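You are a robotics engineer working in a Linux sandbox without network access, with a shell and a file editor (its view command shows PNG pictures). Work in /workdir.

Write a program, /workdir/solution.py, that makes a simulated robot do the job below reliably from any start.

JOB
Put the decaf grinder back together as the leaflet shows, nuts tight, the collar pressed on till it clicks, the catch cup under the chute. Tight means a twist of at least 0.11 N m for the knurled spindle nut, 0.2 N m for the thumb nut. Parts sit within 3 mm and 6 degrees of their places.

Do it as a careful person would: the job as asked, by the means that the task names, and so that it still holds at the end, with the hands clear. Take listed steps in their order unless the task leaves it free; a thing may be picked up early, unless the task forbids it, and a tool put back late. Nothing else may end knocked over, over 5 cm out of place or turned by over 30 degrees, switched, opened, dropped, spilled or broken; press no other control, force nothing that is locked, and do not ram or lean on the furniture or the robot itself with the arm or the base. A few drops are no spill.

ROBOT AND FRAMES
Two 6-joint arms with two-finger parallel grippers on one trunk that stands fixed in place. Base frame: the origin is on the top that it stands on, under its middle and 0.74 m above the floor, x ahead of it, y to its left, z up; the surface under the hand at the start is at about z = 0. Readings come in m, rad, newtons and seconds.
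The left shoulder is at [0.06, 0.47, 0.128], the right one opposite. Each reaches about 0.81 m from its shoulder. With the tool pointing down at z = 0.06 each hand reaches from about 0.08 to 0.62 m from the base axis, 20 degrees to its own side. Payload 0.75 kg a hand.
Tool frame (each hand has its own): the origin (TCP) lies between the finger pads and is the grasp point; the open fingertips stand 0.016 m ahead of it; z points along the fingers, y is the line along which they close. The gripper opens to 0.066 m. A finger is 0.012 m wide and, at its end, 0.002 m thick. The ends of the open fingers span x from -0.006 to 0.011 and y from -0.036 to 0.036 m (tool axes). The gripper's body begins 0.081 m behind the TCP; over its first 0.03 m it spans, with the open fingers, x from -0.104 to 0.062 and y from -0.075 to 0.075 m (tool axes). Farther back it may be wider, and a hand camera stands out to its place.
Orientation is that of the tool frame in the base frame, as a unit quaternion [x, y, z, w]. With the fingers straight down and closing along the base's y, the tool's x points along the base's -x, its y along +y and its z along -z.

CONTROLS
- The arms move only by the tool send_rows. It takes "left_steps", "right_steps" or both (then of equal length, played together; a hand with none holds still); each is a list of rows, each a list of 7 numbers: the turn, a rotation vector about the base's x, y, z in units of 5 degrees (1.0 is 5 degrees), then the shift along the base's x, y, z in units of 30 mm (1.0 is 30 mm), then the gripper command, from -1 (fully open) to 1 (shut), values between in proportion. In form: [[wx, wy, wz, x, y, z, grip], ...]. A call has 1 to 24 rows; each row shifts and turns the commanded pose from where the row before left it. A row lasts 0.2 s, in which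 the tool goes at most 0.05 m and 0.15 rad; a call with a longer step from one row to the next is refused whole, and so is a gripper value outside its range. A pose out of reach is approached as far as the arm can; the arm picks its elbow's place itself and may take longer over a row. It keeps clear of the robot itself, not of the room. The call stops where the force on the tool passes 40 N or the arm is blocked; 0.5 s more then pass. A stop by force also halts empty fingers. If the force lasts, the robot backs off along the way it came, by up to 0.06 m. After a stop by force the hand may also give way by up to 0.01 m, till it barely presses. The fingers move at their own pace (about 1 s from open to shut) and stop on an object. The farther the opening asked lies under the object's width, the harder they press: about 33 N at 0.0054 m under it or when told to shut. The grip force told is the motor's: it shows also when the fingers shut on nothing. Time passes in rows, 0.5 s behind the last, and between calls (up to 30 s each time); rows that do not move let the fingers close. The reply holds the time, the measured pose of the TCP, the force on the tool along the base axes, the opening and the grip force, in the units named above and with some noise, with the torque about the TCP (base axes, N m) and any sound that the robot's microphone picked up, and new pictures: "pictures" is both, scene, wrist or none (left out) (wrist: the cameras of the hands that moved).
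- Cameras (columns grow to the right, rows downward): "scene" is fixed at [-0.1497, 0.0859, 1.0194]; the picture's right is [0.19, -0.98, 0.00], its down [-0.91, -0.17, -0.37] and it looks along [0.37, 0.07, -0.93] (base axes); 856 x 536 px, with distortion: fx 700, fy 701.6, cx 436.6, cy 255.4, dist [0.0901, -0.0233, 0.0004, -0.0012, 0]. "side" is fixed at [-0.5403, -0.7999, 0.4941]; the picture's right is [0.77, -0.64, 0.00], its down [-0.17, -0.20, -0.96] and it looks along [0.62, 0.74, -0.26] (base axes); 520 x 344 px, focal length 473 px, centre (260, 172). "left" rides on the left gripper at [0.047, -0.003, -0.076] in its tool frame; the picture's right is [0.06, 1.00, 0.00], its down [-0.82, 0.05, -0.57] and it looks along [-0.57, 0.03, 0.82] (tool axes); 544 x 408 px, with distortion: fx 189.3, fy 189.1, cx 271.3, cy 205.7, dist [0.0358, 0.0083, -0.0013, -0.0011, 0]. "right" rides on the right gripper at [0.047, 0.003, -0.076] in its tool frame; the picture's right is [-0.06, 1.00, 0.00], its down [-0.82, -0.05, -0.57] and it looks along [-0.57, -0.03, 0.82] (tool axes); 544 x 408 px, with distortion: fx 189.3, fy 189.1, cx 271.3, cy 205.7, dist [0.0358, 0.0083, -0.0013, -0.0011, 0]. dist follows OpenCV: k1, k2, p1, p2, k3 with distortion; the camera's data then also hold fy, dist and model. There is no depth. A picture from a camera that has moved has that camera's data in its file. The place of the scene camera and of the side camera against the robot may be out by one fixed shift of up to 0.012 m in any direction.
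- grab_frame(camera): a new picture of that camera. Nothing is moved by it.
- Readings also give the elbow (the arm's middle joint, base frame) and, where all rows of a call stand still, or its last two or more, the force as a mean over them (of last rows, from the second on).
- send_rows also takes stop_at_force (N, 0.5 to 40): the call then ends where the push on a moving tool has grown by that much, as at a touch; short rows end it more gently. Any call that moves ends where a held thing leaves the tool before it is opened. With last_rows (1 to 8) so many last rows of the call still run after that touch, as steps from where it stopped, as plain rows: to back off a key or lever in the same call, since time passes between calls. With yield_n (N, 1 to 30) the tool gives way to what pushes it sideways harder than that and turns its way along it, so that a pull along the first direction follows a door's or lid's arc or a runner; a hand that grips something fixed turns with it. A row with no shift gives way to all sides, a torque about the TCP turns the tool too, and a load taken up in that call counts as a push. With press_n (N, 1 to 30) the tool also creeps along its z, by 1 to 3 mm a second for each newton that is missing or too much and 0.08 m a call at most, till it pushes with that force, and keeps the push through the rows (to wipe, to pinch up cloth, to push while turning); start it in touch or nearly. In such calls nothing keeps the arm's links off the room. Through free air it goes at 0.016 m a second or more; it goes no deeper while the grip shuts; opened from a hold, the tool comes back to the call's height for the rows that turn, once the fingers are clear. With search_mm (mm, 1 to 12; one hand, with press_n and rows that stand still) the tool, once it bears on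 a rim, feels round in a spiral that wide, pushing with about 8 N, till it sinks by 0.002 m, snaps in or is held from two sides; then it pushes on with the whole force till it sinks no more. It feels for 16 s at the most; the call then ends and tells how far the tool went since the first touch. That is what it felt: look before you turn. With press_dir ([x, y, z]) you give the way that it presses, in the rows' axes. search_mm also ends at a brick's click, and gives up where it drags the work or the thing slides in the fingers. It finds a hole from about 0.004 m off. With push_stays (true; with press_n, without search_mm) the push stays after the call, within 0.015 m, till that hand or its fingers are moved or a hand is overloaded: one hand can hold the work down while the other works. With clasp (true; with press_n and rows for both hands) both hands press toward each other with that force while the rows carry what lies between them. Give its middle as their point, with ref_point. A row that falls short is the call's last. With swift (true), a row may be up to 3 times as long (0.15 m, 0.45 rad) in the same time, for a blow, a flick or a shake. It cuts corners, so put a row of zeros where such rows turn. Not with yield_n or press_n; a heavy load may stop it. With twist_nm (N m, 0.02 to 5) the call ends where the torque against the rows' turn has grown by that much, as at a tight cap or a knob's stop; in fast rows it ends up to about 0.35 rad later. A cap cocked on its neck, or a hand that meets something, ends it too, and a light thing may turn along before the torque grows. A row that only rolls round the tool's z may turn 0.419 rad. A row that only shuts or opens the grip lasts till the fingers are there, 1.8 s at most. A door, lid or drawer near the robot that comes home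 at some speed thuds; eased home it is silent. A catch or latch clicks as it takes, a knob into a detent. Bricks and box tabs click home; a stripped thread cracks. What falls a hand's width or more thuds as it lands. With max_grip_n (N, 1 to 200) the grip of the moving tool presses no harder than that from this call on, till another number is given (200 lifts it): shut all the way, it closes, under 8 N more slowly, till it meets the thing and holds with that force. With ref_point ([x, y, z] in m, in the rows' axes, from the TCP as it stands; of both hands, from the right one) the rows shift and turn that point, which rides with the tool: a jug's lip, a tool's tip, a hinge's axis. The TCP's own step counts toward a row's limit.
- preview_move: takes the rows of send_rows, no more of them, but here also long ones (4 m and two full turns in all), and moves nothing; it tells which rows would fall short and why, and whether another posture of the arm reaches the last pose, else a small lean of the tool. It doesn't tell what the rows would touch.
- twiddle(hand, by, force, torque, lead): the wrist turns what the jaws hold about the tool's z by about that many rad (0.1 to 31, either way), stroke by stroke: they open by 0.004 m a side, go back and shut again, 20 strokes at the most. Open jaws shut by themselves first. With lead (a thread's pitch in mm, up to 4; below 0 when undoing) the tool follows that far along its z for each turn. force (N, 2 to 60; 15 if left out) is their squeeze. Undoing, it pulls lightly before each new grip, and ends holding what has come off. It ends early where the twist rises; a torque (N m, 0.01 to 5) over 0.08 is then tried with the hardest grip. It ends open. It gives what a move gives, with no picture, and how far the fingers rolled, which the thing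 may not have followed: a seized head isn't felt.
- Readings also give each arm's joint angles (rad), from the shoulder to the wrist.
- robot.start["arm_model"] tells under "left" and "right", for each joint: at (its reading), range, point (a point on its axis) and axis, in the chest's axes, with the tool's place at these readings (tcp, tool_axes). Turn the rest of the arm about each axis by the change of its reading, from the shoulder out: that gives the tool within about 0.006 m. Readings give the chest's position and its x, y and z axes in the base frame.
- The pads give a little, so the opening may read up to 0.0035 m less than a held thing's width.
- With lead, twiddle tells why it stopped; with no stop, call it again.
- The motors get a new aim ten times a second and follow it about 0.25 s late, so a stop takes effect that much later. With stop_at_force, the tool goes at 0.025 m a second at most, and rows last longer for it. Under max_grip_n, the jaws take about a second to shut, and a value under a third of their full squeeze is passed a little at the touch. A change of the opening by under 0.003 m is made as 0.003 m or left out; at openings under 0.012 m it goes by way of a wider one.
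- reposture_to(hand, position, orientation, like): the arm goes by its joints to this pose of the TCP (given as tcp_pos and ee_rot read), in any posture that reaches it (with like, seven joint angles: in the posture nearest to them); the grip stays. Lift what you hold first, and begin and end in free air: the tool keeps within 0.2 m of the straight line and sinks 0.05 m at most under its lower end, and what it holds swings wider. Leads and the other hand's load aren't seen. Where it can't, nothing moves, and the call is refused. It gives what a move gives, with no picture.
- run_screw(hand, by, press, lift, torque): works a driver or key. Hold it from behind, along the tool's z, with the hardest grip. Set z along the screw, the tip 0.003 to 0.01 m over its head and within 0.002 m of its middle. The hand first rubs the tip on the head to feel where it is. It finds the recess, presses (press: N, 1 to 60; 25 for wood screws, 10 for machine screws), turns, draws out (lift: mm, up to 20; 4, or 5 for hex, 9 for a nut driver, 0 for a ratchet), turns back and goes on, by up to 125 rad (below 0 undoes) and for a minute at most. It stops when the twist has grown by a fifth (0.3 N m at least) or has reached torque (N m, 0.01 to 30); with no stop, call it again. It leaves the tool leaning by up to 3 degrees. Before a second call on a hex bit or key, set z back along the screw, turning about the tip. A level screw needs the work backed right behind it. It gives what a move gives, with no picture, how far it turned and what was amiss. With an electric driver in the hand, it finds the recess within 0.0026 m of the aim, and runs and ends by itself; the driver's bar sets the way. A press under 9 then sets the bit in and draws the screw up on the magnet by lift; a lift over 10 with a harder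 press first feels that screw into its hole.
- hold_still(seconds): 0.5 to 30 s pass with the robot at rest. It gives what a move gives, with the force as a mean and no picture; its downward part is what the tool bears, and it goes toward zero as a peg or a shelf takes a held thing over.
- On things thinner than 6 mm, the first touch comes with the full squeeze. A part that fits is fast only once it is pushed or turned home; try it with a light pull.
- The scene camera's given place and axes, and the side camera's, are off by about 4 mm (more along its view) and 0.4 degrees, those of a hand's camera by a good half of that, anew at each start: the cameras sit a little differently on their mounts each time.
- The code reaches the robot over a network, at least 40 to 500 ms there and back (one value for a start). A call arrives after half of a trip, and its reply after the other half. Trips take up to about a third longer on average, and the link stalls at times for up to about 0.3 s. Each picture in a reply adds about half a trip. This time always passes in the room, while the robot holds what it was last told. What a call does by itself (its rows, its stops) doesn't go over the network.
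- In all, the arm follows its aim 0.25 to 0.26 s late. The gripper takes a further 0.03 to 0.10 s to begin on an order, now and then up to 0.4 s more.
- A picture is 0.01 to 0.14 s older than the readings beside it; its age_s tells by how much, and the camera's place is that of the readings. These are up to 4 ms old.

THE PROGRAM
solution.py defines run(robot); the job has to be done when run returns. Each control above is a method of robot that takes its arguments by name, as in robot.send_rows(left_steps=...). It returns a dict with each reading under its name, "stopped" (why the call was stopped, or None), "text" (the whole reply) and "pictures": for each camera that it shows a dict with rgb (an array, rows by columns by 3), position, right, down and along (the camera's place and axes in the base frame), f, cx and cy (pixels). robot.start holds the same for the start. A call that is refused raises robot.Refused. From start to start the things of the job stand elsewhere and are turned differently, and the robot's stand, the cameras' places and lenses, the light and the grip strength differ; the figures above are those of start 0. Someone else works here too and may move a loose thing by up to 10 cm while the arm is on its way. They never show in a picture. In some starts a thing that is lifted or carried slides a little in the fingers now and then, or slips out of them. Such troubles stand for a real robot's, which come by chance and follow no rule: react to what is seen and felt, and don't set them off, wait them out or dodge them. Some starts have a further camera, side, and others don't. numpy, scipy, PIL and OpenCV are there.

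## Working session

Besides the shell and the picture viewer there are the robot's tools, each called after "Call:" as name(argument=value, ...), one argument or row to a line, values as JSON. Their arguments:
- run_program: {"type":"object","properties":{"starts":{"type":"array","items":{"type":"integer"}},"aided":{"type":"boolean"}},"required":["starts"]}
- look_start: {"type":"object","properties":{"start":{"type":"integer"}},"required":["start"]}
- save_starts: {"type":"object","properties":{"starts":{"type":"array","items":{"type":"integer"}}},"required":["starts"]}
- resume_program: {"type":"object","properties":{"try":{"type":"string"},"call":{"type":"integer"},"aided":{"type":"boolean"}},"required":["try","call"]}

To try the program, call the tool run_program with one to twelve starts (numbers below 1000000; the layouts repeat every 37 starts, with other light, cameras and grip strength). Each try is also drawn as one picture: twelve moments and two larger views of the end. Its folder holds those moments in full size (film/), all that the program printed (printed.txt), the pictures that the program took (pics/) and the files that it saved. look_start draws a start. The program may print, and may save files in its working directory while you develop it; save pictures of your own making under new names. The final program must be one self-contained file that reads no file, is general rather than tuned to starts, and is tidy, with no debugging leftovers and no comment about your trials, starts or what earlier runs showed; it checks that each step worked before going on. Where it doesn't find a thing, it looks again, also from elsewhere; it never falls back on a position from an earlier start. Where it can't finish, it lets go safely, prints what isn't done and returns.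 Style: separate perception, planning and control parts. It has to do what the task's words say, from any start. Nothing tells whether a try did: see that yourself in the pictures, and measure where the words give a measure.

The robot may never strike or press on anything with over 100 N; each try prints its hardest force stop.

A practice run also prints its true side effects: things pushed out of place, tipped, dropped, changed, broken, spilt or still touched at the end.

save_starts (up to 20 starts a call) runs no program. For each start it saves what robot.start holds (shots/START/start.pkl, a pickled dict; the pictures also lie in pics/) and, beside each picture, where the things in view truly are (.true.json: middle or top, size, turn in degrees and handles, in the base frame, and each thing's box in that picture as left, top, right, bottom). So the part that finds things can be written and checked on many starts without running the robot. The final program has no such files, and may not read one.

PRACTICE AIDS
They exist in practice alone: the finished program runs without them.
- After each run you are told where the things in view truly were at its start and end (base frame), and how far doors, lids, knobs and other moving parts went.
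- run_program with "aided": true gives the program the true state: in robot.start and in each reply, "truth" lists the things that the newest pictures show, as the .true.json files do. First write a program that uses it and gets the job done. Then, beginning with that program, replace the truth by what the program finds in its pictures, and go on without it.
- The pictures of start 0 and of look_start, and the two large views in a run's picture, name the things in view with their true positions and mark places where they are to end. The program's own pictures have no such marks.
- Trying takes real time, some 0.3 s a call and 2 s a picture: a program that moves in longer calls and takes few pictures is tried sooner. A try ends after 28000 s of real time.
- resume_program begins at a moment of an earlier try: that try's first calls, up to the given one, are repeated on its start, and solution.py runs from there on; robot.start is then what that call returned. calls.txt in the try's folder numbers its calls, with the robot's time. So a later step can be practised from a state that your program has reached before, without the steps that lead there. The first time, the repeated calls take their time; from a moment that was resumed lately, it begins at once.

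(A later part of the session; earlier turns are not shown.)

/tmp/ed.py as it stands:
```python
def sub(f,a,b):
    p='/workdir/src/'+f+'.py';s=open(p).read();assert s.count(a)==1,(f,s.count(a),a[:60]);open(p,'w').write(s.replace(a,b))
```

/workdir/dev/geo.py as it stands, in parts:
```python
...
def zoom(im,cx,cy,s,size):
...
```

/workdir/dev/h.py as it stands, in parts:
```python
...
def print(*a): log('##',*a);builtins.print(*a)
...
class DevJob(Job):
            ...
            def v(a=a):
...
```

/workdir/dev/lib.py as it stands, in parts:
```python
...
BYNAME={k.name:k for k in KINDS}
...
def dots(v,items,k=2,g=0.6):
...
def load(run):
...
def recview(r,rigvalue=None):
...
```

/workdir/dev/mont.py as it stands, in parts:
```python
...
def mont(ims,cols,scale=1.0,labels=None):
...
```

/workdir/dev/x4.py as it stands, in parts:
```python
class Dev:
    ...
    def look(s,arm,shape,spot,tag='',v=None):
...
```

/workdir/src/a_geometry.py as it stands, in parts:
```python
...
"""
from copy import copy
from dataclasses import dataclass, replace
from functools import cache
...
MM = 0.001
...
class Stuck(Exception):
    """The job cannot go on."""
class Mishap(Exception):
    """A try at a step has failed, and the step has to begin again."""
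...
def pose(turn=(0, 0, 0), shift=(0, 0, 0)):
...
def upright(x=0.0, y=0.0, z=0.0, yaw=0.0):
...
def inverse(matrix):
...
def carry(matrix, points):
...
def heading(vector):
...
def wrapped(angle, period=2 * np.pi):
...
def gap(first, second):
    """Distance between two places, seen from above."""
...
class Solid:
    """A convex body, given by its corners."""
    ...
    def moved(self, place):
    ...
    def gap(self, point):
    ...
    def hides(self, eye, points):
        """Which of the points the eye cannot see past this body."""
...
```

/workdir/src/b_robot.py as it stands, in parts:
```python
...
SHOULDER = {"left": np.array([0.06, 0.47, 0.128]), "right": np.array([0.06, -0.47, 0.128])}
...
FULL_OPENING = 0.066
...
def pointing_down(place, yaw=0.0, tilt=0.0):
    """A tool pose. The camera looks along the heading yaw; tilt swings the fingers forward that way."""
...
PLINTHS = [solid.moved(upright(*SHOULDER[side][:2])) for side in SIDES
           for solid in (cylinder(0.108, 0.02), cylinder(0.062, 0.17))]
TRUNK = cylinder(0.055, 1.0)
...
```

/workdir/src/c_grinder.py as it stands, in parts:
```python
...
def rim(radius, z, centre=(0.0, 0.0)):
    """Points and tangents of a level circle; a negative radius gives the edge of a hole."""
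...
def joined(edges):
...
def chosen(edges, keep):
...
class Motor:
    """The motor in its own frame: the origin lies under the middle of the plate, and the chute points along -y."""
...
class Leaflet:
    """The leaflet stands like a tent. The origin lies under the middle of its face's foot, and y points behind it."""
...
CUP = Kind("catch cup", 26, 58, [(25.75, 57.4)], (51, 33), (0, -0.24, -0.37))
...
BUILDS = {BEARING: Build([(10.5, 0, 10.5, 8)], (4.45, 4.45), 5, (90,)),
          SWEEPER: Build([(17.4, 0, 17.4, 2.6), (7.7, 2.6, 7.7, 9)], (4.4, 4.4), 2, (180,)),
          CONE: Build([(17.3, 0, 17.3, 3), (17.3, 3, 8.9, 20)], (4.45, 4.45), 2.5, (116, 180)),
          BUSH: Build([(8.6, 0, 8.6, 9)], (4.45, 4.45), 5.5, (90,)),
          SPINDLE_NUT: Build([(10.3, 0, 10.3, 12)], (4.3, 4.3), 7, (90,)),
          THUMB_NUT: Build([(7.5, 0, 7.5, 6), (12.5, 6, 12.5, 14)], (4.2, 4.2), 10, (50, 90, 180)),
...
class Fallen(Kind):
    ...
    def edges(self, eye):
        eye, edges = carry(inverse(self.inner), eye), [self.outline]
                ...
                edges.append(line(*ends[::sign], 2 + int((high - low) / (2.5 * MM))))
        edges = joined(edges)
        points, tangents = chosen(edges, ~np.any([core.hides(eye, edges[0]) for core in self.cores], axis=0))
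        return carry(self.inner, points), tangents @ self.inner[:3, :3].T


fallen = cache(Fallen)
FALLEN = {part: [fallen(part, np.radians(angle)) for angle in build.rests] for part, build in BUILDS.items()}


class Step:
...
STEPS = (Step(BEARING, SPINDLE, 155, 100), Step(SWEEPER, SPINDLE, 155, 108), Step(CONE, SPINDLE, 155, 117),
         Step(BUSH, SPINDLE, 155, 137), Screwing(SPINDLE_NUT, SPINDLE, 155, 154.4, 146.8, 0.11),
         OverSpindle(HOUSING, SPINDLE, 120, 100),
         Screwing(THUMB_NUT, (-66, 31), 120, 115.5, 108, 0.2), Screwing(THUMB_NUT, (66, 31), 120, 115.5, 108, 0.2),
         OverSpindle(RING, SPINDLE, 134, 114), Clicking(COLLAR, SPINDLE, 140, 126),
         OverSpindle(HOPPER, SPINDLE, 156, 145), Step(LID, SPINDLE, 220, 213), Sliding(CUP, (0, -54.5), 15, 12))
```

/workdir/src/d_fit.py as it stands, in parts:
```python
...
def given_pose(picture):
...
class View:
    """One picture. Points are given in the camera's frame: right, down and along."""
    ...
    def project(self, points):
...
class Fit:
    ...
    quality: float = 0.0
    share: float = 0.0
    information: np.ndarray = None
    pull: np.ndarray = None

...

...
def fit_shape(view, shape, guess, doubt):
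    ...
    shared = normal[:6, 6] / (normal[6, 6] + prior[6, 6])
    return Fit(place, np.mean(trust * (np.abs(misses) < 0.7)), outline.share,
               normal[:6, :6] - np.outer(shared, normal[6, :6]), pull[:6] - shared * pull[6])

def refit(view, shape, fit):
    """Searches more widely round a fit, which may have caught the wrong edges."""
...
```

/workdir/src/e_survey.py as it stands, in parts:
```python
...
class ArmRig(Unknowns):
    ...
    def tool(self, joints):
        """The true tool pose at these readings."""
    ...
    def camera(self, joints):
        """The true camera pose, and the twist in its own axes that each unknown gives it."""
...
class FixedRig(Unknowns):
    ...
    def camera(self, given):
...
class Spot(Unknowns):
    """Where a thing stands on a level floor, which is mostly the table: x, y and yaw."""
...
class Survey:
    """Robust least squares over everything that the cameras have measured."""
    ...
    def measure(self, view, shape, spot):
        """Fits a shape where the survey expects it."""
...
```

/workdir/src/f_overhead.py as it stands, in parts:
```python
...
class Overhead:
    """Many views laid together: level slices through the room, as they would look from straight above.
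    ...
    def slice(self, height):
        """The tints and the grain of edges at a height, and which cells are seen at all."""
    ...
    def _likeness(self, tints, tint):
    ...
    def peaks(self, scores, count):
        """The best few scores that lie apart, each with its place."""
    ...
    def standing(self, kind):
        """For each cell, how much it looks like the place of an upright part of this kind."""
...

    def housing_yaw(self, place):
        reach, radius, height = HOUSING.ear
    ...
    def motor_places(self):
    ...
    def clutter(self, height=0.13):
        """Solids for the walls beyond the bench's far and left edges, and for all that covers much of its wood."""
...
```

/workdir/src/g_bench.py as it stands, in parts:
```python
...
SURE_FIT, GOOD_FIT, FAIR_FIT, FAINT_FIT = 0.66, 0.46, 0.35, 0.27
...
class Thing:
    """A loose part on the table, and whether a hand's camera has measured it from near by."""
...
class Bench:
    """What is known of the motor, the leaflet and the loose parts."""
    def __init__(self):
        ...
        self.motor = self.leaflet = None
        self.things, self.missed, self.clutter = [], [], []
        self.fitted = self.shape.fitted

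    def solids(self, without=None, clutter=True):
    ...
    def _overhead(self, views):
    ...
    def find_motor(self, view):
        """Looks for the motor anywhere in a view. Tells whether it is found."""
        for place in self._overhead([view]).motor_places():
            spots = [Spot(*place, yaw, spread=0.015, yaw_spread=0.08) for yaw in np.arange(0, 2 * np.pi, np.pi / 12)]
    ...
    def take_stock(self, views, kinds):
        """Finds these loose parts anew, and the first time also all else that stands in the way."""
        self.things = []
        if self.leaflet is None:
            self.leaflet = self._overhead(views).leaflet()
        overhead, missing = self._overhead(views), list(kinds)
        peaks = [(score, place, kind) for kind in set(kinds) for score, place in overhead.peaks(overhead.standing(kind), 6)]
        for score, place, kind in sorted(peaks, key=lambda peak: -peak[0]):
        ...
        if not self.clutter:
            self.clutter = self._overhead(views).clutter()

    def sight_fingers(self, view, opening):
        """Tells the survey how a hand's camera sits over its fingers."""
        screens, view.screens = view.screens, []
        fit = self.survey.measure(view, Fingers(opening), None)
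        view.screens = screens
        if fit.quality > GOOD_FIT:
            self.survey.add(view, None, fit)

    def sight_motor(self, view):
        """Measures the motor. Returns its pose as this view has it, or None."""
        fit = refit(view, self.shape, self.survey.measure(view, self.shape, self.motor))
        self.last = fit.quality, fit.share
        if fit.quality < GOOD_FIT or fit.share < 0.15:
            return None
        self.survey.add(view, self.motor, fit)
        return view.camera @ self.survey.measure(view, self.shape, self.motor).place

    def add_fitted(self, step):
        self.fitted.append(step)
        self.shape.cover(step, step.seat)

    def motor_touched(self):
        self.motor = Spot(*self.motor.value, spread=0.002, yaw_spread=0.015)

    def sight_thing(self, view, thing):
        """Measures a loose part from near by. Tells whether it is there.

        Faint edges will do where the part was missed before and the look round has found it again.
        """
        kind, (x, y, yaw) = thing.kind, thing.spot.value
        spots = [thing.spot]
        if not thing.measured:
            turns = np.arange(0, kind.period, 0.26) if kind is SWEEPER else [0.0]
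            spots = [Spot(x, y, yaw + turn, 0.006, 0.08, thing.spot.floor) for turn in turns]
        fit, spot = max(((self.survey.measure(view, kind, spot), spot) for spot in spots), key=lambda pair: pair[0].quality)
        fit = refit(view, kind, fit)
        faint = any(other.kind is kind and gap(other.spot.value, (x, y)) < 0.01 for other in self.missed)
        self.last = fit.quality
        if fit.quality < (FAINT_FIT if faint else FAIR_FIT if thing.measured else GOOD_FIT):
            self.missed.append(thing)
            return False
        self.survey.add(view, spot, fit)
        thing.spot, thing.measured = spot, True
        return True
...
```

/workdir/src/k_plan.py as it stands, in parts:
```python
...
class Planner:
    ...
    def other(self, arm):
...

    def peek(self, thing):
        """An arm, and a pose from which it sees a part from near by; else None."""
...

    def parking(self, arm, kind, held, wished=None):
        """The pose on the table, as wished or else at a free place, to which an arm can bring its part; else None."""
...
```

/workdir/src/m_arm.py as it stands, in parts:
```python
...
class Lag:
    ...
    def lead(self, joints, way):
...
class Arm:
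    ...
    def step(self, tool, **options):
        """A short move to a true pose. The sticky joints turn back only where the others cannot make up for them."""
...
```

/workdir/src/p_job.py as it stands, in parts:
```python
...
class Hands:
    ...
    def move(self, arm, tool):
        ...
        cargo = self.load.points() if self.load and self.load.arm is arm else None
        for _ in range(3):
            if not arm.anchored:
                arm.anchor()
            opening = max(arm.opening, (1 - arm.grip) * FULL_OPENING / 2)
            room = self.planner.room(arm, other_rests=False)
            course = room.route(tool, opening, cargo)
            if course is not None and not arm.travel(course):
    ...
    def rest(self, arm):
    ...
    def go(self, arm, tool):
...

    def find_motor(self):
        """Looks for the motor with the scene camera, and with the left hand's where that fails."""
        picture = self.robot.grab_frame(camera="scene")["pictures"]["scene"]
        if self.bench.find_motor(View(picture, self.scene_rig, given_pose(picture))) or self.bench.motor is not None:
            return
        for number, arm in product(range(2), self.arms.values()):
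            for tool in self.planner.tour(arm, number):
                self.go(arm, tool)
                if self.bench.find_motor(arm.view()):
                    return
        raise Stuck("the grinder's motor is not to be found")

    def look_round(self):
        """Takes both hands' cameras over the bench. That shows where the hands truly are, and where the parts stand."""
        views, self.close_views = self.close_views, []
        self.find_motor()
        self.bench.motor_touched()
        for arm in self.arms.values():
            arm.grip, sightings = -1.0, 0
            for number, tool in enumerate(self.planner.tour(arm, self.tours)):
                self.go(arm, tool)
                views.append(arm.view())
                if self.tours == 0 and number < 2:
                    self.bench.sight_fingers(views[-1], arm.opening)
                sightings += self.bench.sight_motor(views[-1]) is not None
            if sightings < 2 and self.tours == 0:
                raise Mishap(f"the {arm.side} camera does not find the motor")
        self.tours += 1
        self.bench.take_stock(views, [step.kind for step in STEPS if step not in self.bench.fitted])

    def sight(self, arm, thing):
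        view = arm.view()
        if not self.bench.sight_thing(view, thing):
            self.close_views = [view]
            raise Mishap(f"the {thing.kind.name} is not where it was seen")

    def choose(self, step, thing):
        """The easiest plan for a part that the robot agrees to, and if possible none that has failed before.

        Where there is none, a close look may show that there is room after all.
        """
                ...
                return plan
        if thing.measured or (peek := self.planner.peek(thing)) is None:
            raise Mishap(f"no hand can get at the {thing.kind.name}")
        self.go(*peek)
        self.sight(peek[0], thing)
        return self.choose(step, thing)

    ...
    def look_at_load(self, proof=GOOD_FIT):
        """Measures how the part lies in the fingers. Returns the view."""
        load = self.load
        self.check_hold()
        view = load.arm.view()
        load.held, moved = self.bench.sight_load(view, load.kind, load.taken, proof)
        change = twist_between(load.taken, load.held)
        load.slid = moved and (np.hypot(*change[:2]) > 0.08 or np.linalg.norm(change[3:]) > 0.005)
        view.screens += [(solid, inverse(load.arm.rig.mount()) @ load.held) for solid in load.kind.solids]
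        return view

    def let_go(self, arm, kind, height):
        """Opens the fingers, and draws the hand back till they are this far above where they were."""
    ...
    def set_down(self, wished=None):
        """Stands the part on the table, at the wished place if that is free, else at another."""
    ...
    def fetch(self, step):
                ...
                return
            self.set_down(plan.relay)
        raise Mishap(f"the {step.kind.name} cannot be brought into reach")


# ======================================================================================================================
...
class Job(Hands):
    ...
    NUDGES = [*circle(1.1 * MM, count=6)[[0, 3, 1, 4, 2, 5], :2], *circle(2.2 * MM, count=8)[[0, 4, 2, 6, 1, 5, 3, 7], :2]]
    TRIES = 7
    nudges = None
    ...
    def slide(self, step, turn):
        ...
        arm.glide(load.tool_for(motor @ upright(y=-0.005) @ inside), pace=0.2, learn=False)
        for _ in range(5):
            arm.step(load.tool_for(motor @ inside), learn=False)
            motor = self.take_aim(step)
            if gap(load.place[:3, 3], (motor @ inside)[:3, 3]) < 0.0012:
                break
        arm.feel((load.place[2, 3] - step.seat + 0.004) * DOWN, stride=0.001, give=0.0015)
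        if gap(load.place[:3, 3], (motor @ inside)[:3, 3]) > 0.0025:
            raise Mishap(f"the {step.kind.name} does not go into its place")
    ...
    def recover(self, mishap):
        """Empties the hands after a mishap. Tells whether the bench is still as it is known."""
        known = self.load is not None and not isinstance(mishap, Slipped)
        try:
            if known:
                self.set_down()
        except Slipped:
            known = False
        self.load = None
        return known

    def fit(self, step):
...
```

View /tmp/o.png

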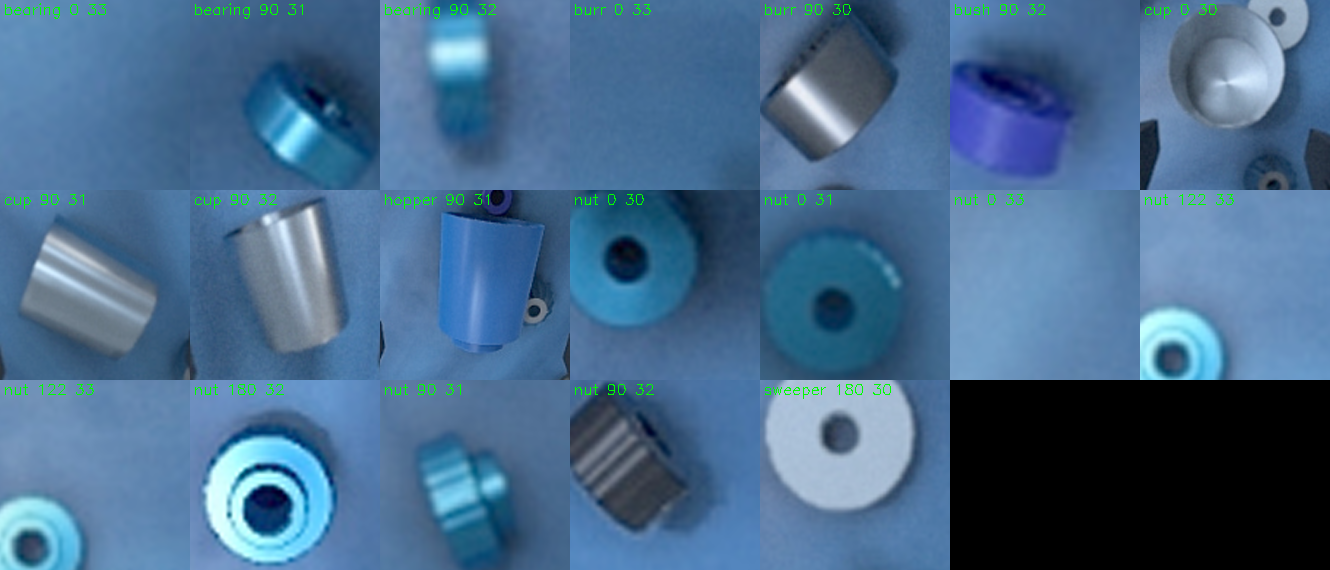

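```bash
cd /workdir; export OMP_NUM_THREADS=1 OPENBLAS_NUM_THREADS=1; cat > dev/t4.py <<'E'
exec(open('/workdir/dev/lib.py').read())
def frozen(v):
    v.rig.guess=v.rig.value.copy();v.rig.spread=v.rig.spread*.04;return v
def hyps(S,v,part,xy,floor=0):
    out=[]
    for form in [part,fallen(part,0.0),*FALLEN[part]]:
        turns=np.arange(0,form.period,np.pi/8) if form.period else [0.]
        best=max(((S.measure(v,form,sp),sp) for sp in [Spot(*xy,t,.004+.2*form.radius,.1,floor) for t in turns]),key=lambda p:p[0].quality)
        out.append((form,refit(v,form,best[0]) if 0 else best[0],best[1]))
    return out
if __name__=='__main__':
  ims=[];lab=[];rng=np.random.default_rng(0)
  for run in sys.argv[1:]:
    D=load(run)
    for r in D['rec']:
        if not r['tag'].startswith('peek'): continue
        n=r['tag'][5:];v=frozen(recview(r));tool=v.rig.tool(v.posture);t=min(r['truth'][n],key=lambda t:np.linalg.norm(np.cross(tool[:3,2],t['centre']-tool[:3,3])))
        k=BYNAME[n];t0=time.time();H=hyps(Survey(),v,k,np.array(t['centre'][:2])+rng.normal(0,.003,2))
        print(run[-2:],n,t['tilt'],t['yaw'],' '.join(f'{np.degrees(f.angle):.0f}:{fit.quality:.2f}' for f,fit,sp in H),f'{time.time()-t0:.1f}s')
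        f,fit,sp=max(H[1:],key=lambda h:h[1].quality)
        p=carry(fit.place,[0,0,f.height/2]);u=v.project(p)
        ims.append(zoom(dots(v,[(f,fit.place)],4,.7),*(u*4+1.5),4*2.8*np.hypot(k.radius,k.height/2)*189/p[2],240)[0]);lab.append(f"{n.split()[-1]} {t['tilt']} {np.degrees(f.angle):.0f}")
  o=np.argsort(lab);cv2.imwrite('/tmp/o.png',mont([ims[i] for i in o],5,1,[lab[i] for i in o]))
E
python3 dev/t4.py 036_start3{0,1,2}
```

```text
30 sweeper 180 -133.0 0:0.47 0:0.65 180:1.00 0.2s
30 catch cup 0 158.0 0:0.75 0:0.73 90:0.32 180:0.71 0.5s
30 thumb nut 0 -23.0 0:0.92 0:0.83 50:0.63 90:0.43 180:0.45 0.7s
30 ring burr 90 45.0 0:0.26 0:0.24 90:0.67 0.5s
31 brass bearing 90 26.0 0:0.34 0:0.32 90:0.59 0.3s
31 catch cup 90 -151.0 0:0.18 0:0.20 90:0.49 180:0.25 0.6s
31 bean hopper 90 -153.0 0:0.24 0:0.19 90:0.73 180:0.15 0.7s
31 thumb nut 0 -132.0 0:0.66 0:0.55 50:0.46 90:0.28 180:0.24 0.6s
31 thumb nut 90 -132.0 0:0.32 0:0.31 50:0.44 90:0.68 180:0.35 0.6s
32 catch cup 90 -166.0 0:0.17 0:0.17 90:0.75 180:0.17 0.5s
32 brass bearing 90 30.0 0:0.36 0:0.31 90:0.76 0.3s
32 thumb nut 180 22.0 0:0.76 0:0.75 50:0.75 90:0.57 180:0.77 0.5s
32 knurled spindle nut 90 -135.0 0:0.40 0:0.42 90:0.77 0.2s
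32 red bush 90 15.0 0:0.34 0:0.46 90:0.71 0.2s
```

View /tmp/o.png

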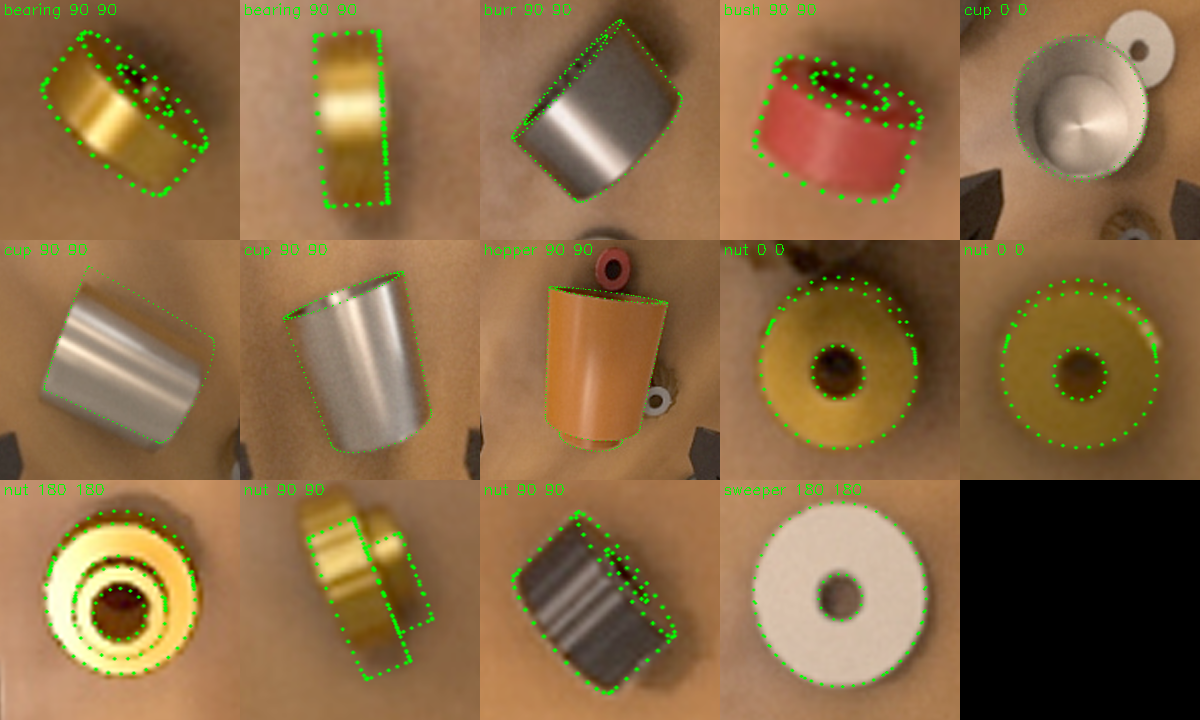

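```bash
cd /workdir; export OMP_NUM_THREADS=1 OPENBLAS_NUM_THREADS=1; cat > /tmp/e2.py <<'E'
exec(open('/tmp/ed.py').read())
sub('f_overhead','''    def housing_yaw(self, place):''','''    def tinted(self, part, floor):
        """For each cell, how much its colour is that of a part on a floor, however the part lies, and not of the ground."""
        size = (part.radius + part.height / 2) / 2
        tints, _, seen = self.slice(floor + size)
        hues = self._likeness(tints * [0.5, 0.7, 1], np.multiply(part.tint, [0.5, 0.7, 1])) * seen
        hues *= 1 - self._likeness(tints * [0.3, 1.5, 1.5], 0.0)
        return cv2.GaussianBlur(hues, (0, 0), 0.5 * size / self.CELL) - cv2.GaussianBlur(hues, (0, 0), 2.5 * size / self.CELL)

    def housing_yaw(self, place):''')
E
python3 /tmp/e2.py; cat > dev/t5.py <<'E'
exec(open('/workdir/dev/lib.py').read())
def after(run,tour=None):
    D=load(run);R=[r for r in D['rec'] if r['tag'].startswith('look_round')];tour=R[-1]['tour'] if tour is None else tour;R=[r for r in R if r['tour']==tour]
    O=pickle.loads(D['marks'][max(D['marks'])][1]);b=Bench();b.motor=Spot(*R[-1]['motor']);b.leaflet=O['leaflet'];b.clutter=[Solid(c) for c in O['clutter']]
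    for st in STEPS[:R[-1]['fitted']]: b.add_fitted(st)
    V=[recview(r,D['rigs'][r['hand']]) for r in R];A=[r for r in D['rec'] if r['tag'].startswith('after') and r['tour']==tour+1][0]
    return D,b,V,A['truth']
if __name__=='__main__':
  ims=[]
  for run in sys.argv[1:]:
    D,b,V,T=after(run);b.take_stock(V,[s.kind for s in STEPS if s not in b.fitted]);ov=b._overhead(V)
    for n,L in T.items():
        for t in L:
            if n in BYNAME and t['tilt']>8:
                k=BYNAME[n];fl=round(max(0,t['foot_top_z'][0]),1);S=ov.tinted(k,fl);known=[th for th in b.things if th.kind is not k]
                sol=[s.moved(th.spot.pose()) for th in known for s in th.kind.solids]+[s.moved(b.motor.pose()) for s in b.shape.solids]+b.clutter+PLINTHS+[TRUNK]+([Leaflet.solid.moved(b.leaflet)] if b.leaflet is not None else [])
                P=[(round(float(s),2),round(gap(p,t['centre'])*1000)) for s,p in ov.peaks(S,30) if all(o.gap([*p,fl+.004])>.004 for o in sol)][:5]
                print(run,n,t['tilt'],t['centre'],P,'| up',[(round(float(s),2),round(gap(p,t['centre'])*1000)) for s,p in ov.peaks(ov.standing(k),2)])
E
python3 dev/t5.py 036_start3{0,1,2} 035_start13{1,4,6} 033_start53 031_start10
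```

```text
036_start30 sweeper 180 [0.096, 0.086, 0.005] [(0.73, 12), (0.56, 85), (0.47, 470), (0.46, 737), (0.36, 648)] | up [(0.5, 10), (0.31, 362)]
036_start30 ring burr 90 [0.094, 0.156, 0.025] [(0.69, 19), (0.54, 618), (0.48, 560), (0.47, 579), (0.44, 578)] | up [(0.18, 464), (0.13, 639)]
036_start31 thumb nut 90 [0.094, -0.05, 0.012] [(0.5, 6), (0.47, 466), (0.16, 383), (0.15, 359), (0.14, 323)] | up [(0.57, 70), (0.13, 4)]
036_start31 brass bearing 90 [0.36, 0.326, 0.011] [(0.55, 456), (0.52, 4), (0.15, 156), (0.13, 189), (0.12, 186)] | up [(0.14, 8), (0.12, 142)]
036_start31 bean hopper 90 [0.198, 0.273, 0.029] [(0.61, 9), (0.35, 463), (0.1, 297), (0.1, 337), (0.08, 179)] | up [(0.17, 581), (0.17, 150)]
036_start31 catch cup 90 [0.187, 0.017, 0.026] [(0.63, 8), (0.56, 596), (0.53, 667), (0.49, 310), (0.46, 445)] | up [(0.22, 524), (0.22, 579)]
036_start32 brass bearing 90 [0.098, -0.066, 0.011] [(0.53, 8), (0.09, 882), (0.09, 454), (0.08, 770), (0.08, 688)] | up [(0.15, 594), (0.14, 482)]
036_start32 catch cup 90 [0.159, 0.0, 0.026] [(0.66, 4), (0.6, 656), (0.54, 694), (0.52, 642), (0.46, 533)] | up [(0.25, 627), (0.19, 449)]
036_start32 thumb nut 180 [0.129, 0.137, 0.007] [(0.42, 209), (0.08, 251), (0.07, 705), (0.07, 482), (0.07, 501)] | up [(0.56, 243), (0.31, 6)]
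036_start32 knurled spindle nut 90 [0.441, 0.47, 0.01] [(0.48, 371), (0.46, 881), (0.44, 523), (0.4, 558), (0.4, 185)] | up [(0.31, 156), (0.22, 9)]
036_start32 red bush 90 [0.262, 0.024, 0.009] [(0.03, 16)] | up [(0.13, 454), (0.11, 328)]
035_start131 thumb nut 180 [0.372, 0.412, 0.007] [(0.13, 199), (0.07, 211), (0.06, 382), (0.05, 136), (0.05, 158)] | up [(0.62, 577), (0.21, 16)]
035_start134 bean hopper 90 [0.297, -0.105, 0.029] [(0.48, 6), (0.19, 319), (0.14, 801), (0.11, 613), (0.1, 700)] | up [(0.12, 404), (0.12, 168)]
033_start53 catch cup 90 [0.008, 0.333, 0.026] [(0.59, 1087), (0.58, 516), (0.56, 29), (0.56, 493), (0.45, 1008)] | up [(0.27, 518), (0.22, 496)]
031_start10 sweeper 180 [0.34, 0.125, 0.105] [(0.62, 176), (0.6, 331), (0.6, 357), (0.56, 305), (0.54, 400)] | up [(0.36, 402), (0.26, 271)]
```

```bash
cd /workdir; export OMP_NUM_THREADS=1 OPENBLAS_NUM_THREADS=1; cat > dev/t6.py <<'E'
exec(open('/workdir/dev/t5.py').read().split("if __name__")[0])
ims=[];lab=[];keep={}
for run in sys.argv[1:]:
    D,b,V,T=after(run);ov=b._overhead(V)
    for n,L in T.items():
        for t in L:
            if n in BYNAME and t['tilt']>8:
                k=BYNAME[n];fl=round(max(0,t['foot_top_z'][0]),1);size=(k.radius+k.height/2)/2;tints,g,seen=ov.slice(fl+size)
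                c=(np.array(t['centre'][:2])-ov.LOW)/ov.CELL;rgb=np.exp(np.dstack([tints[...,0]-tints[...,2],tints[...,0],tints[...,0]+tints[...,1]]))*[70,110,150]*seen[...,None]
                ims.append(zoom(rgb.clip(0,255).astype(np.uint8),c[1],c[0],90,200)[0]);lab.append(n.split()[-1]+' '+run[-2:])
cv2.imwrite('/tmp/o.png',mont(ims,5,1,lab))
E
python3 dev/t6.py 036_start3{0,1,2} 035_start13{1,4} 033_start53 031_start10
```

```text
(no output)
```

View /tmp/o.png

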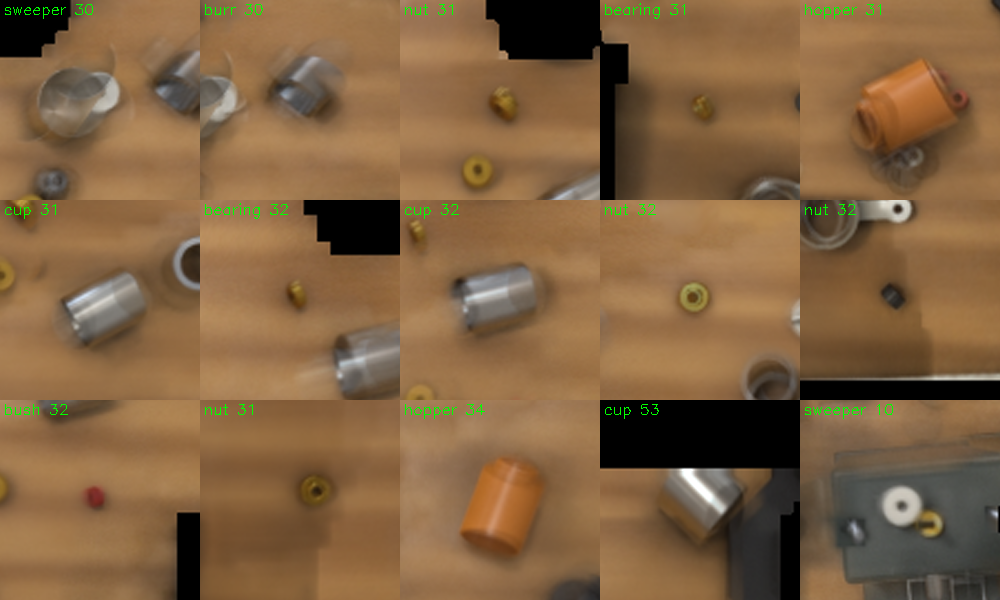

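```bash
cd /workdir; export OMP_NUM_THREADS=1 OPENBLAS_NUM_THREADS=1; cat > /tmp/e3.py <<'E'
exec(open('/tmp/ed.py').read())
import re
s=open('/workdir/src/f_overhead.py').read();a=s.index('    def tinted(');b=s.index('    def housing_yaw')
s=s[:a]+'''    def tinted(self, part, floor):
        """For each cell, how much a spot of a part's size stands out from the floor round it in that part's colour."""
        size = (part.radius + part.height / 2) / 2
        tints, _, seen = self.slice(floor + size)
        spot, ground = (cv2.GaussianBlur(tints, (0, 0), share * size / self.CELL) for share in (0.5, 2.5))
        wanted, contrast = (part.tint - ground) / self.TINT_SPREAD, (spot - ground) / self.TINT_SPREAD
        strength = np.linalg.norm(wanted, axis=2)
        along = (wanted * contrast).sum(axis=2) / strength
        return (seen * (1.5 * along - 0.5 * np.linalg.norm(contrast, axis=2)) / np.maximum(strength, 1.5)).astype(np.float32)

'''+s[b:]
open('/workdir/src/f_overhead.py','w').write(s)
sub('d_fit','''    share: float = 0.0
''','''    share: float = 0.0
    count: int = 0
''')
sub('d_fit','''outline.share,
''','''outline.share, len(offsets),
''')
sub('c_grinder','''        edges = joined(edges)
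        points, tangents = chosen(edges, ~np.any([core.hides(eye, edges[0]) for core in self.cores], axis=0))
''','''        edges = joined(edges)
        edges = chosen(edges, ~np.any([core.hides(eye, edges[0]) for core in self.cores], axis=0))
        if self.part is CUP and eye[2] > CUP.height:
            bore = BUILDS[CUP].bores[1] * MM
            floor = rim(-bore, 2 * MM)
            at_mouth = eye + (floor[0] - eye) * (eye[2] - CUP.height) / (eye[2] - 2 * MM)
            edges = joined([edges, chosen(floor, np.hypot(*at_mouth[:, :2].T) < bore - 2 * MM)])
        points, tangents = edges
''')
sub('c_grinder','''FALLEN = {part: [fallen(part, np.radians(angle)) for angle in build.rests] for part, build in BUILDS.items()}
''','''

def forms(part):
    """All the ways in which a part may come to rest."""
    return [fallen(part, np.radians(angle)) for angle in (0, *BUILDS[part].rests)] if part in BUILDS else [part]
''')
sub('g_bench','''        self.things, self.missed, self.clutter = [], [], []
''','''        self.things, self.missed, self.clutter = [], [], []
        self.lost = {}
''')
sub('g_bench','''        for place in self._overhead([view]).motor_places():''','''        for place in Overhead([view], [*PLINTHS, TRUNK]).motor_places():''')
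sub('g_bench','''        """Finds these loose parts anew, and the first time also all else that stands in the way."""
''','''        """Finds these loose parts anew, and the first time also all else that stands in the way.

        Parts that have got lost may lie any way up and are left out. For each of them the leads are returned.
        """
''')
sub('g_bench','''        overhead, missing = self._overhead(views), list(kinds)
        peaks = [(score, place, kind) for kind in set(kinds) for''','''        overhead, missing = self._overhead(views), [kind for kind in kinds if kind not in self.lost]
        peaks = [(score, place, kind) for kind in set(missing) for''')
sub('g_bench','''            self.clutter = self._overhead(views).clutter()
''','''            self.clutter = self._overhead(views).clutter()
        return {part: self._leads(overhead, part) for part in self.lost if part in kinds}

    def _leads(self, overhead, part):
        """Spots, the likeliest first, at which something unknown may be a lost part."""
        solids, last_seen = [*self.solids(), *PLINTHS, TRUNK], self.lost[part]
        peaks = [(2 * score, place, 0.0) for score, place in overhead.peaks(overhead.standing(part), 3)]
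        for floor in (0.0, Motor.plate[1, 2], Motor.body[1, 2]):
            peaks += [(min(score, 0.6), place, floor) for score, place in overhead.peaks(overhead.tinted(part, floor), 40)]
        leads = []
        for score, place, floor in peaks:
            local = carry(inverse(self.motor.pose()), [*place, floor - MM])
            borne = not floor or any(solid.gap(local) < 0 for solid in self.shape.solids)
            if borne and all(solid.gap([*place, floor + 0.008]) > 0.004 for solid in solids):
                distance = 0.0 if last_seen is None else gap(place, last_seen)
                leads.append((score / (1 + (distance / 0.2) ** 2), Spot(*place, floor=floor)))
        spots = []
        for _, spot in sorted(leads, key=lambda lead: -lead[0]):
            if all(gap(spot.value, other.value) > part.radius + 0.005 for other in spots):
                spots.append(spot)
        return spots[:5]

    def identify(self, views, part, spot):
        """Finds out from close views whether a part lies near a spot, and which way up. Tells whether it is there."""
        def spot_of(view, fit):
            place = view.camera @ fit.place
            return Spot(*place[:2, 3], heading(place[:, 0]), 0.002, 0.04, spot.floor)

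        def evidence(fit):
            return (fit.quality - FAIR_FIT) * fit.count

        options = []
        for view, form in product(views, forms(part)):
            guesses = [Spot(*spot.value[:2], yaw, 0.004 + 0.2 * form.radius, 0.1, spot.floor)
                       for yaw in np.arange(0, form.period or 0.1, np.pi / 8)]
            for fit in sorted((self.survey.measure(view, form, guess) for guess in guesses), key=evidence)[-3:]:
                found = spot_of(view, fit)
                fits = [self.survey.measure(each, form, found) for each in views]
                options.append((sum(map(evidence, fits)), np.mean([each.quality for each in fits]), form, found))
        self.last = sorted(options, key=lambda option: -option[0])
        _, quality, form, found = max(options, key=lambda option: option[0], default=(0.0, 0.0, None, None))
        if quality > GOOD_FIT:
            self.things.append(Thing(form if form.angle else part, found, measured=form.angle > 0))
        return quality > GOOD_FIT
''')
sub('g_bench','''            self.missed.append(thing)
''','''            self.missed.append(thing)
            if faint:
                self.lost[kind.part] = (x, y)
''')
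s=open('/workdir/src/k_plan.py').read();a=s.index('    def peek(');b=s.index('    def parking(')
s=s[:a]+'''    def peeks(self, part, spot):
        """Up to three arms and poses from which a part at a spot is seen from near by, and from different sides."""
        top, options, peeks = carry(spot.pose(), [0, 0, max(part.height, part.radius)]), [], []
        for arm in self.arms.values():
            room = self.room(arm)
            for height, yaw, tilt in product((0.065, 0.1), self.YAWS[::2], (-0.4, 0.0, 0.3, 0.7)):
                tool = pointing_down(top, yaw, tilt) @ upright(x=0.02, z=-height)
                options.append((room.cost([tool], FULL_OPENING, 0.0) + 3 * abs(tilt - 0.3) + 20 * height, yaw, arm, tool))
        for cost, yaw, arm, tool in sorted(options, key=lambda option: option[0]):
            if cost < np.inf and all(arm is other and abs(wrapped(yaw - side)) > 1.5 for side, other, _ in peeks):
                peeks.append((yaw, arm, tool))
        return [peek[1:] for peek in peeks[:3]]

'''+s[b:]
open('/workdir/src/k_plan.py','w').write(s)
s=open('/workdir/src/p_job.py').read();a=s.index('    def find_motor(');b=s.index('    def sight(')
s=s[:a]+'''    def find_motor(self):
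        """Finds the motor with a hand's camera. The scene camera may show where to look."""
        picture = self.robot.grab_frame(camera="scene")["pictures"]["scene"]
        self.bench.find_motor(View(picture, self.scene_rig, given_pose(picture)))
        for number, arm in product(range(2), self.arms.values()):
            arm.grip = -1.0
            for tool in self.planner.tour(arm, number):
                self.go(arm, tool)
                if self.bench.find_motor(arm.view()):
                    return
        raise Stuck("the grinder's motor is not to be found")

    def tour(self, arm):
        """Takes a hand's camera over the bench. Returns its views, or None if the motor is not where it was."""
        arm.grip, views, sightings = -1.0, [], 0
        for tool in self.planner.tour(arm, self.tours):
            self.go(arm, tool)
            views.append(arm.view())
            if self.tours == 0 and len(views) < 3:
                self.bench.sight_fingers(views[-1], arm.opening)
            sightings += self.bench.sight_motor(views[-1]) is not None
        return views if sightings > 1 or self.tours and arm.side == "right" else None

    def look_round(self):
        """Finds out where the hands truly are, and where the parts stand."""
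        if self.bench.motor is None:
            self.find_motor()
        self.bench.motor_touched()
        views, self.close_views = self.close_views, []
        for arm in self.arms.values():
            if (seen := self.tour(arm)) is None:
                self.find_motor()
                raise Mishap(f"the {arm.side} camera has not found the motor in its place")
            views += seen
        self.tours += 1
        wanted = [step.kind for step in STEPS if step not in self.bench.fitted]
        for part, leads in self.bench.take_stock(views, wanted).items():
            missing = wanted.count(part)
            while leads and missing:
                missing -= self.examine(part, leads.pop(0))

    def examine(self, part, spot):
        """Looks from several sides at a spot where a part may lie. Tells whether it does."""
        views = []
        for arm, tool in self.planner.peeks(part, spot):
            arm.grip = -1.0
            self.go(arm, tool)
            views.append(arm.view())
        return self.bench.identify(views, part, spot)

'''+s[b:]
open('/workdir/src/p_job.py','w').write(s)
sub('p_job','''        if thing.measured or (peek := self.planner.peek(thing)) is None:
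            raise Mishap(f"no hand can get at the {thing.kind.name}")
        self.go(*peek)
        self.sight(peek[0], thing)
''','''        if thing.measured or not (peeks := self.planner.peeks(thing.kind, thing.spot)):
            raise Mishap(f"no hand can get at the {thing.kind.name}")
        self.go(*peeks[0])
        self.sight(peeks[0][0], thing)
''')
sub('p_job','''        for _ in range(3):
            things = [thing for thing in self.bench.things if thing.kind is step.kind]
            if not things:
                raise Mishap(f"the {step.kind.name} is not to be seen")
            thing = min(things, key=lambda thing: gap(thing.spot.value, SHOULDER["left"]))
''','''        for _ in range(5):
            things = [thing for thing in self.bench.things if thing.kind.part is step.kind]
            if not things:
                self.bench.lost.setdefault(step.kind)
                raise Mishap(f"the {step.kind.name} is not to be seen")
            thing = min(things, key=lambda thing: thing.kind.angle + gap(thing.spot.value, SHOULDER["left"]))
''')
sub('p_job','''            self.set_down(plan.relay)
''','''            self.set_down(plan.relay)
            if plan.kind is not step.kind and not self.examine(step.kind, self.bench.things.pop().spot):
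                raise Mishap(f"the {step.kind.name} is not where it was set down")
''')
sub('p_job','''        known = self.load is not None and not isinstance(mishap, Slipped)
        try:
            if known:
                self.set_down()
        except Slipped:
            known = False
        self.load = None
        return known
''','''        load = self.load
        if load is None:
            return False
        with suppress(Slipped):
            if not isinstance(mishap, Slipped):
                self.set_down()
                return load.kind is load.kind.part
        self.bench.lost[load.kind.part], self.load = load.place[:2, 3], None
        return False
''')
sub('a_geometry','''from copy import copy
''','''from contextlib import suppress
from copy import copy
''')
sub('p_job','TRIES = 7','TRIES = 9')
E
python3 /tmp/e3.py; cat > dev/t7.py <<'E'
exec(open('/workdir/dev/t5.py').read().split("if __name__")[0])
for run in sys.argv[1:]:
    D,b,V,T=after(run);b.lost={BYNAME[n]:None for n,L in T.items() if n in BYNAME and any(t['tilt']>8 for t in L)}
    t0=time.time();leads=b.take_stock(V,[s.kind for s in STEPS if s not in b.fitted])
    for k,L in leads.items(): print(run,k.name,[(round(min(gap(s.value,t['centre']) for t in T[k.name])*1000),float(s.floor)) for s in L],f'{time.time()-t0:.0f}s')
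E
python3 dev/t7.py 036_start3{0,1,2} 035_start13{1,4,6} 033_start53 031_start10
cat > dev/t8.py <<'E'
exec(open('/workdir/dev/lib.py').read())
for run in sys.argv[1:]:
    D=load(run);R=[r for r in D['rec'] if r['hand']=='left' and r['tour']==0][:3];out=[]
    for r in R:
        b=Bench();v=recview(r,np.zeros(18));t0=time.time();ok=b.find_motor(v);m=r['truth']['grinder motor'][0]
        out.append(f"{b.last if not ok else b.last[0]:.2f}"+(f"/{gap(b.motor.value,m['centre'])*1000:.0f}/{np.degrees(wrapped(b.motor.value[2]-np.radians(m['yaw']))):.0f}" if ok else '-'))
        if ok: break
    print(run[4:],*out,f'{time.time()-t0:.0f}s',end=' | ',flush=True)
E
R=$(cd runs; ls -d 030* 031* 033* 035* 036*); python3 dev/t8.py $(echo $R | cut -d' ' -f1-21) > /tmp/a.txt & python3 dev/t8.py $(echo $R | cut -d' ' -f22-) > /tmp/b.txt; wait; cat /tmp/a.txt /tmp/b.txt
```

```text
036_start30 sweeper [(7, 0.0), (63, 0.0), (559, 0.0), (81, 0.0), (592, 0.0)] 9s
036_start30 ring burr [(8, 0.0), (78, 0.0), (578, 0.0), (794, 0.0), (611, 0.0)] 9s
036_start31 thumb nut [(6, 0.0), (7, 0.0), (454, 0.0), (777, 0.0), (339, 0.0)] 12s
036_start31 brass bearing [(445, 0.0), (453, 0.0), (9, 0.0), (334, 0.0), (403, 0.0)] 12s
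036_start31 bean hopper [(14, 0.0), (463, 0.0), (541, 0.0), (755, 0.0), (695, 0.0)] 12s
036_start31 catch cup [(5, 0.0), (664, 0.0), (601, 0.0), (552, 0.0), (460, 0.0)] 12s
036_start32 brass bearing [(152, 0.0), (4, 0.0), (198, 0.0), (793, 0.0), (771, 0.0)] 10s
036_start32 catch cup [(11, 0.0), (654, 0.0), (679, 0.0), (631, 0.0), (588, 0.0)] 10s
036_start32 thumb nut [(6, 0.0), (6, 0.0), (160, 0.0), (595, 0.0), (574, 0.0)] 10s
036_start32 knurled spindle nut [(904, 0.0), (7, 0.0), (885, 0.0), (263, 0.0134), (207, 0.0134)] 10s
036_start32 red bush [(4, 0.0), (429, 0.0), (527, 0.0), (471, 0.0), (137, 0.0)] 10s
035_start131 thumb nut [(11, 0.0), (14, 0.0), (274, 0.0), (441, 0.0), (413, 0.0)] 7s
035_start134 bean hopper [(16, 0.0), (375, 0.0), (416, 0.0), (387, 0.0), (795, 0.0)] 6s
033_start53 catch cup [(28, 0.0), (522, 0.0), (510, 0.0), (499, 0.0), (1008, 0.0)] 4s
031_start10 sweeper [(388, 0.0), (351, 0.0), (4, 0.1), (319, 0.0), (271, 0.0)] 8s
start0 0.95/3/2 2s | start1 0.89/2/-2 3s | start2 0.91/8/1 2s | start3 0.95/2/-1 2s | start4 0.87/6/1 2s | start5 0.89/2/2 2s | start6 0.91/4/-1 2s | start8 0.87/1/0 2s | start10 0.91/3/0 3s | start11 0.95/4/3 2s | start12 0.95/3/1 2s | start13 0.94/3/1 2s | start15 0.98/5/-3 2s | start16 0.99/8/2 2s | start17 0.95/1/0 3s | start27 0.96/1/1 3s | start35 0.91/8/3 2s | start36 0.95/5/4 3s | start7 0.95/5/2 3s | start9 0.92/7/-3 2s | start49 0.97/5/2 2s | Traceback (most recent call last):
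  File "/workdir/dev/t8.py", line 6, in <module>
    out.append(f"{b.last if not ok else b.last[0]:.2f}"+(f"/{gap(b.motor.value,m['centre'])*1000:.0f}/{np.degrees(wrapped(b.motor.value[2]-np.radians(m['yaw']))):.0f}" if ok else '-'))
                  ^^^^^^
AttributeError: 'Bench' object has no attribute 'last'. Did you mean: 'lost'?
```

```bash
cd /workdir; export OMP_NUM_THREADS=1 OPENBLAS_NUM_THREADS=1; sed -i 's/b=Bench();v=/b=Bench();b.last=-1;v=/' dev/t8.py; R=$(cd runs; ls -d 030* 031* 033* 035* 036*); python3 dev/t8.py $(echo $R | cut -d' ' -f22-32) > /tmp/a.txt & python3 dev/t8.py $(echo $R | cut -d' ' -f33-) > /tmp/b.txt; wait; cat /tmp/a.txt /tmp/b.txt
```

```text
start50 -1.00- 0.98/3/1 3s | start52 0.94/9/-2 2s | start53 0.97/9/2 3s | start62 -1.00- -1.00- 0.96/2/-4 2s | start72 0.97/2/4 2s | start125 0.89/3/-1 3s | start129 0.96/2/-4 2s | start130 0.97/4/-3 2s | start131 0.94/3/1 3s | start132 0.93/5/2 3s | start133 0.58- 0.84/4/-1 2s | start134 0.89/2/-0 3s | start135 0.81/5/1 1s | start136 -1.00- -1.00- 0.96/2/-4 2s | start137 0.97/8/-1 3s | start139 0.67/37/-177 1s | start140 0.94/1/2 3s | start30 0.93/3/2 3s | start31 0.92/2/-2 2s | start32 0.97/2/-1 3s | start33 -1.00- 0.98/5/-0 3s | 
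```

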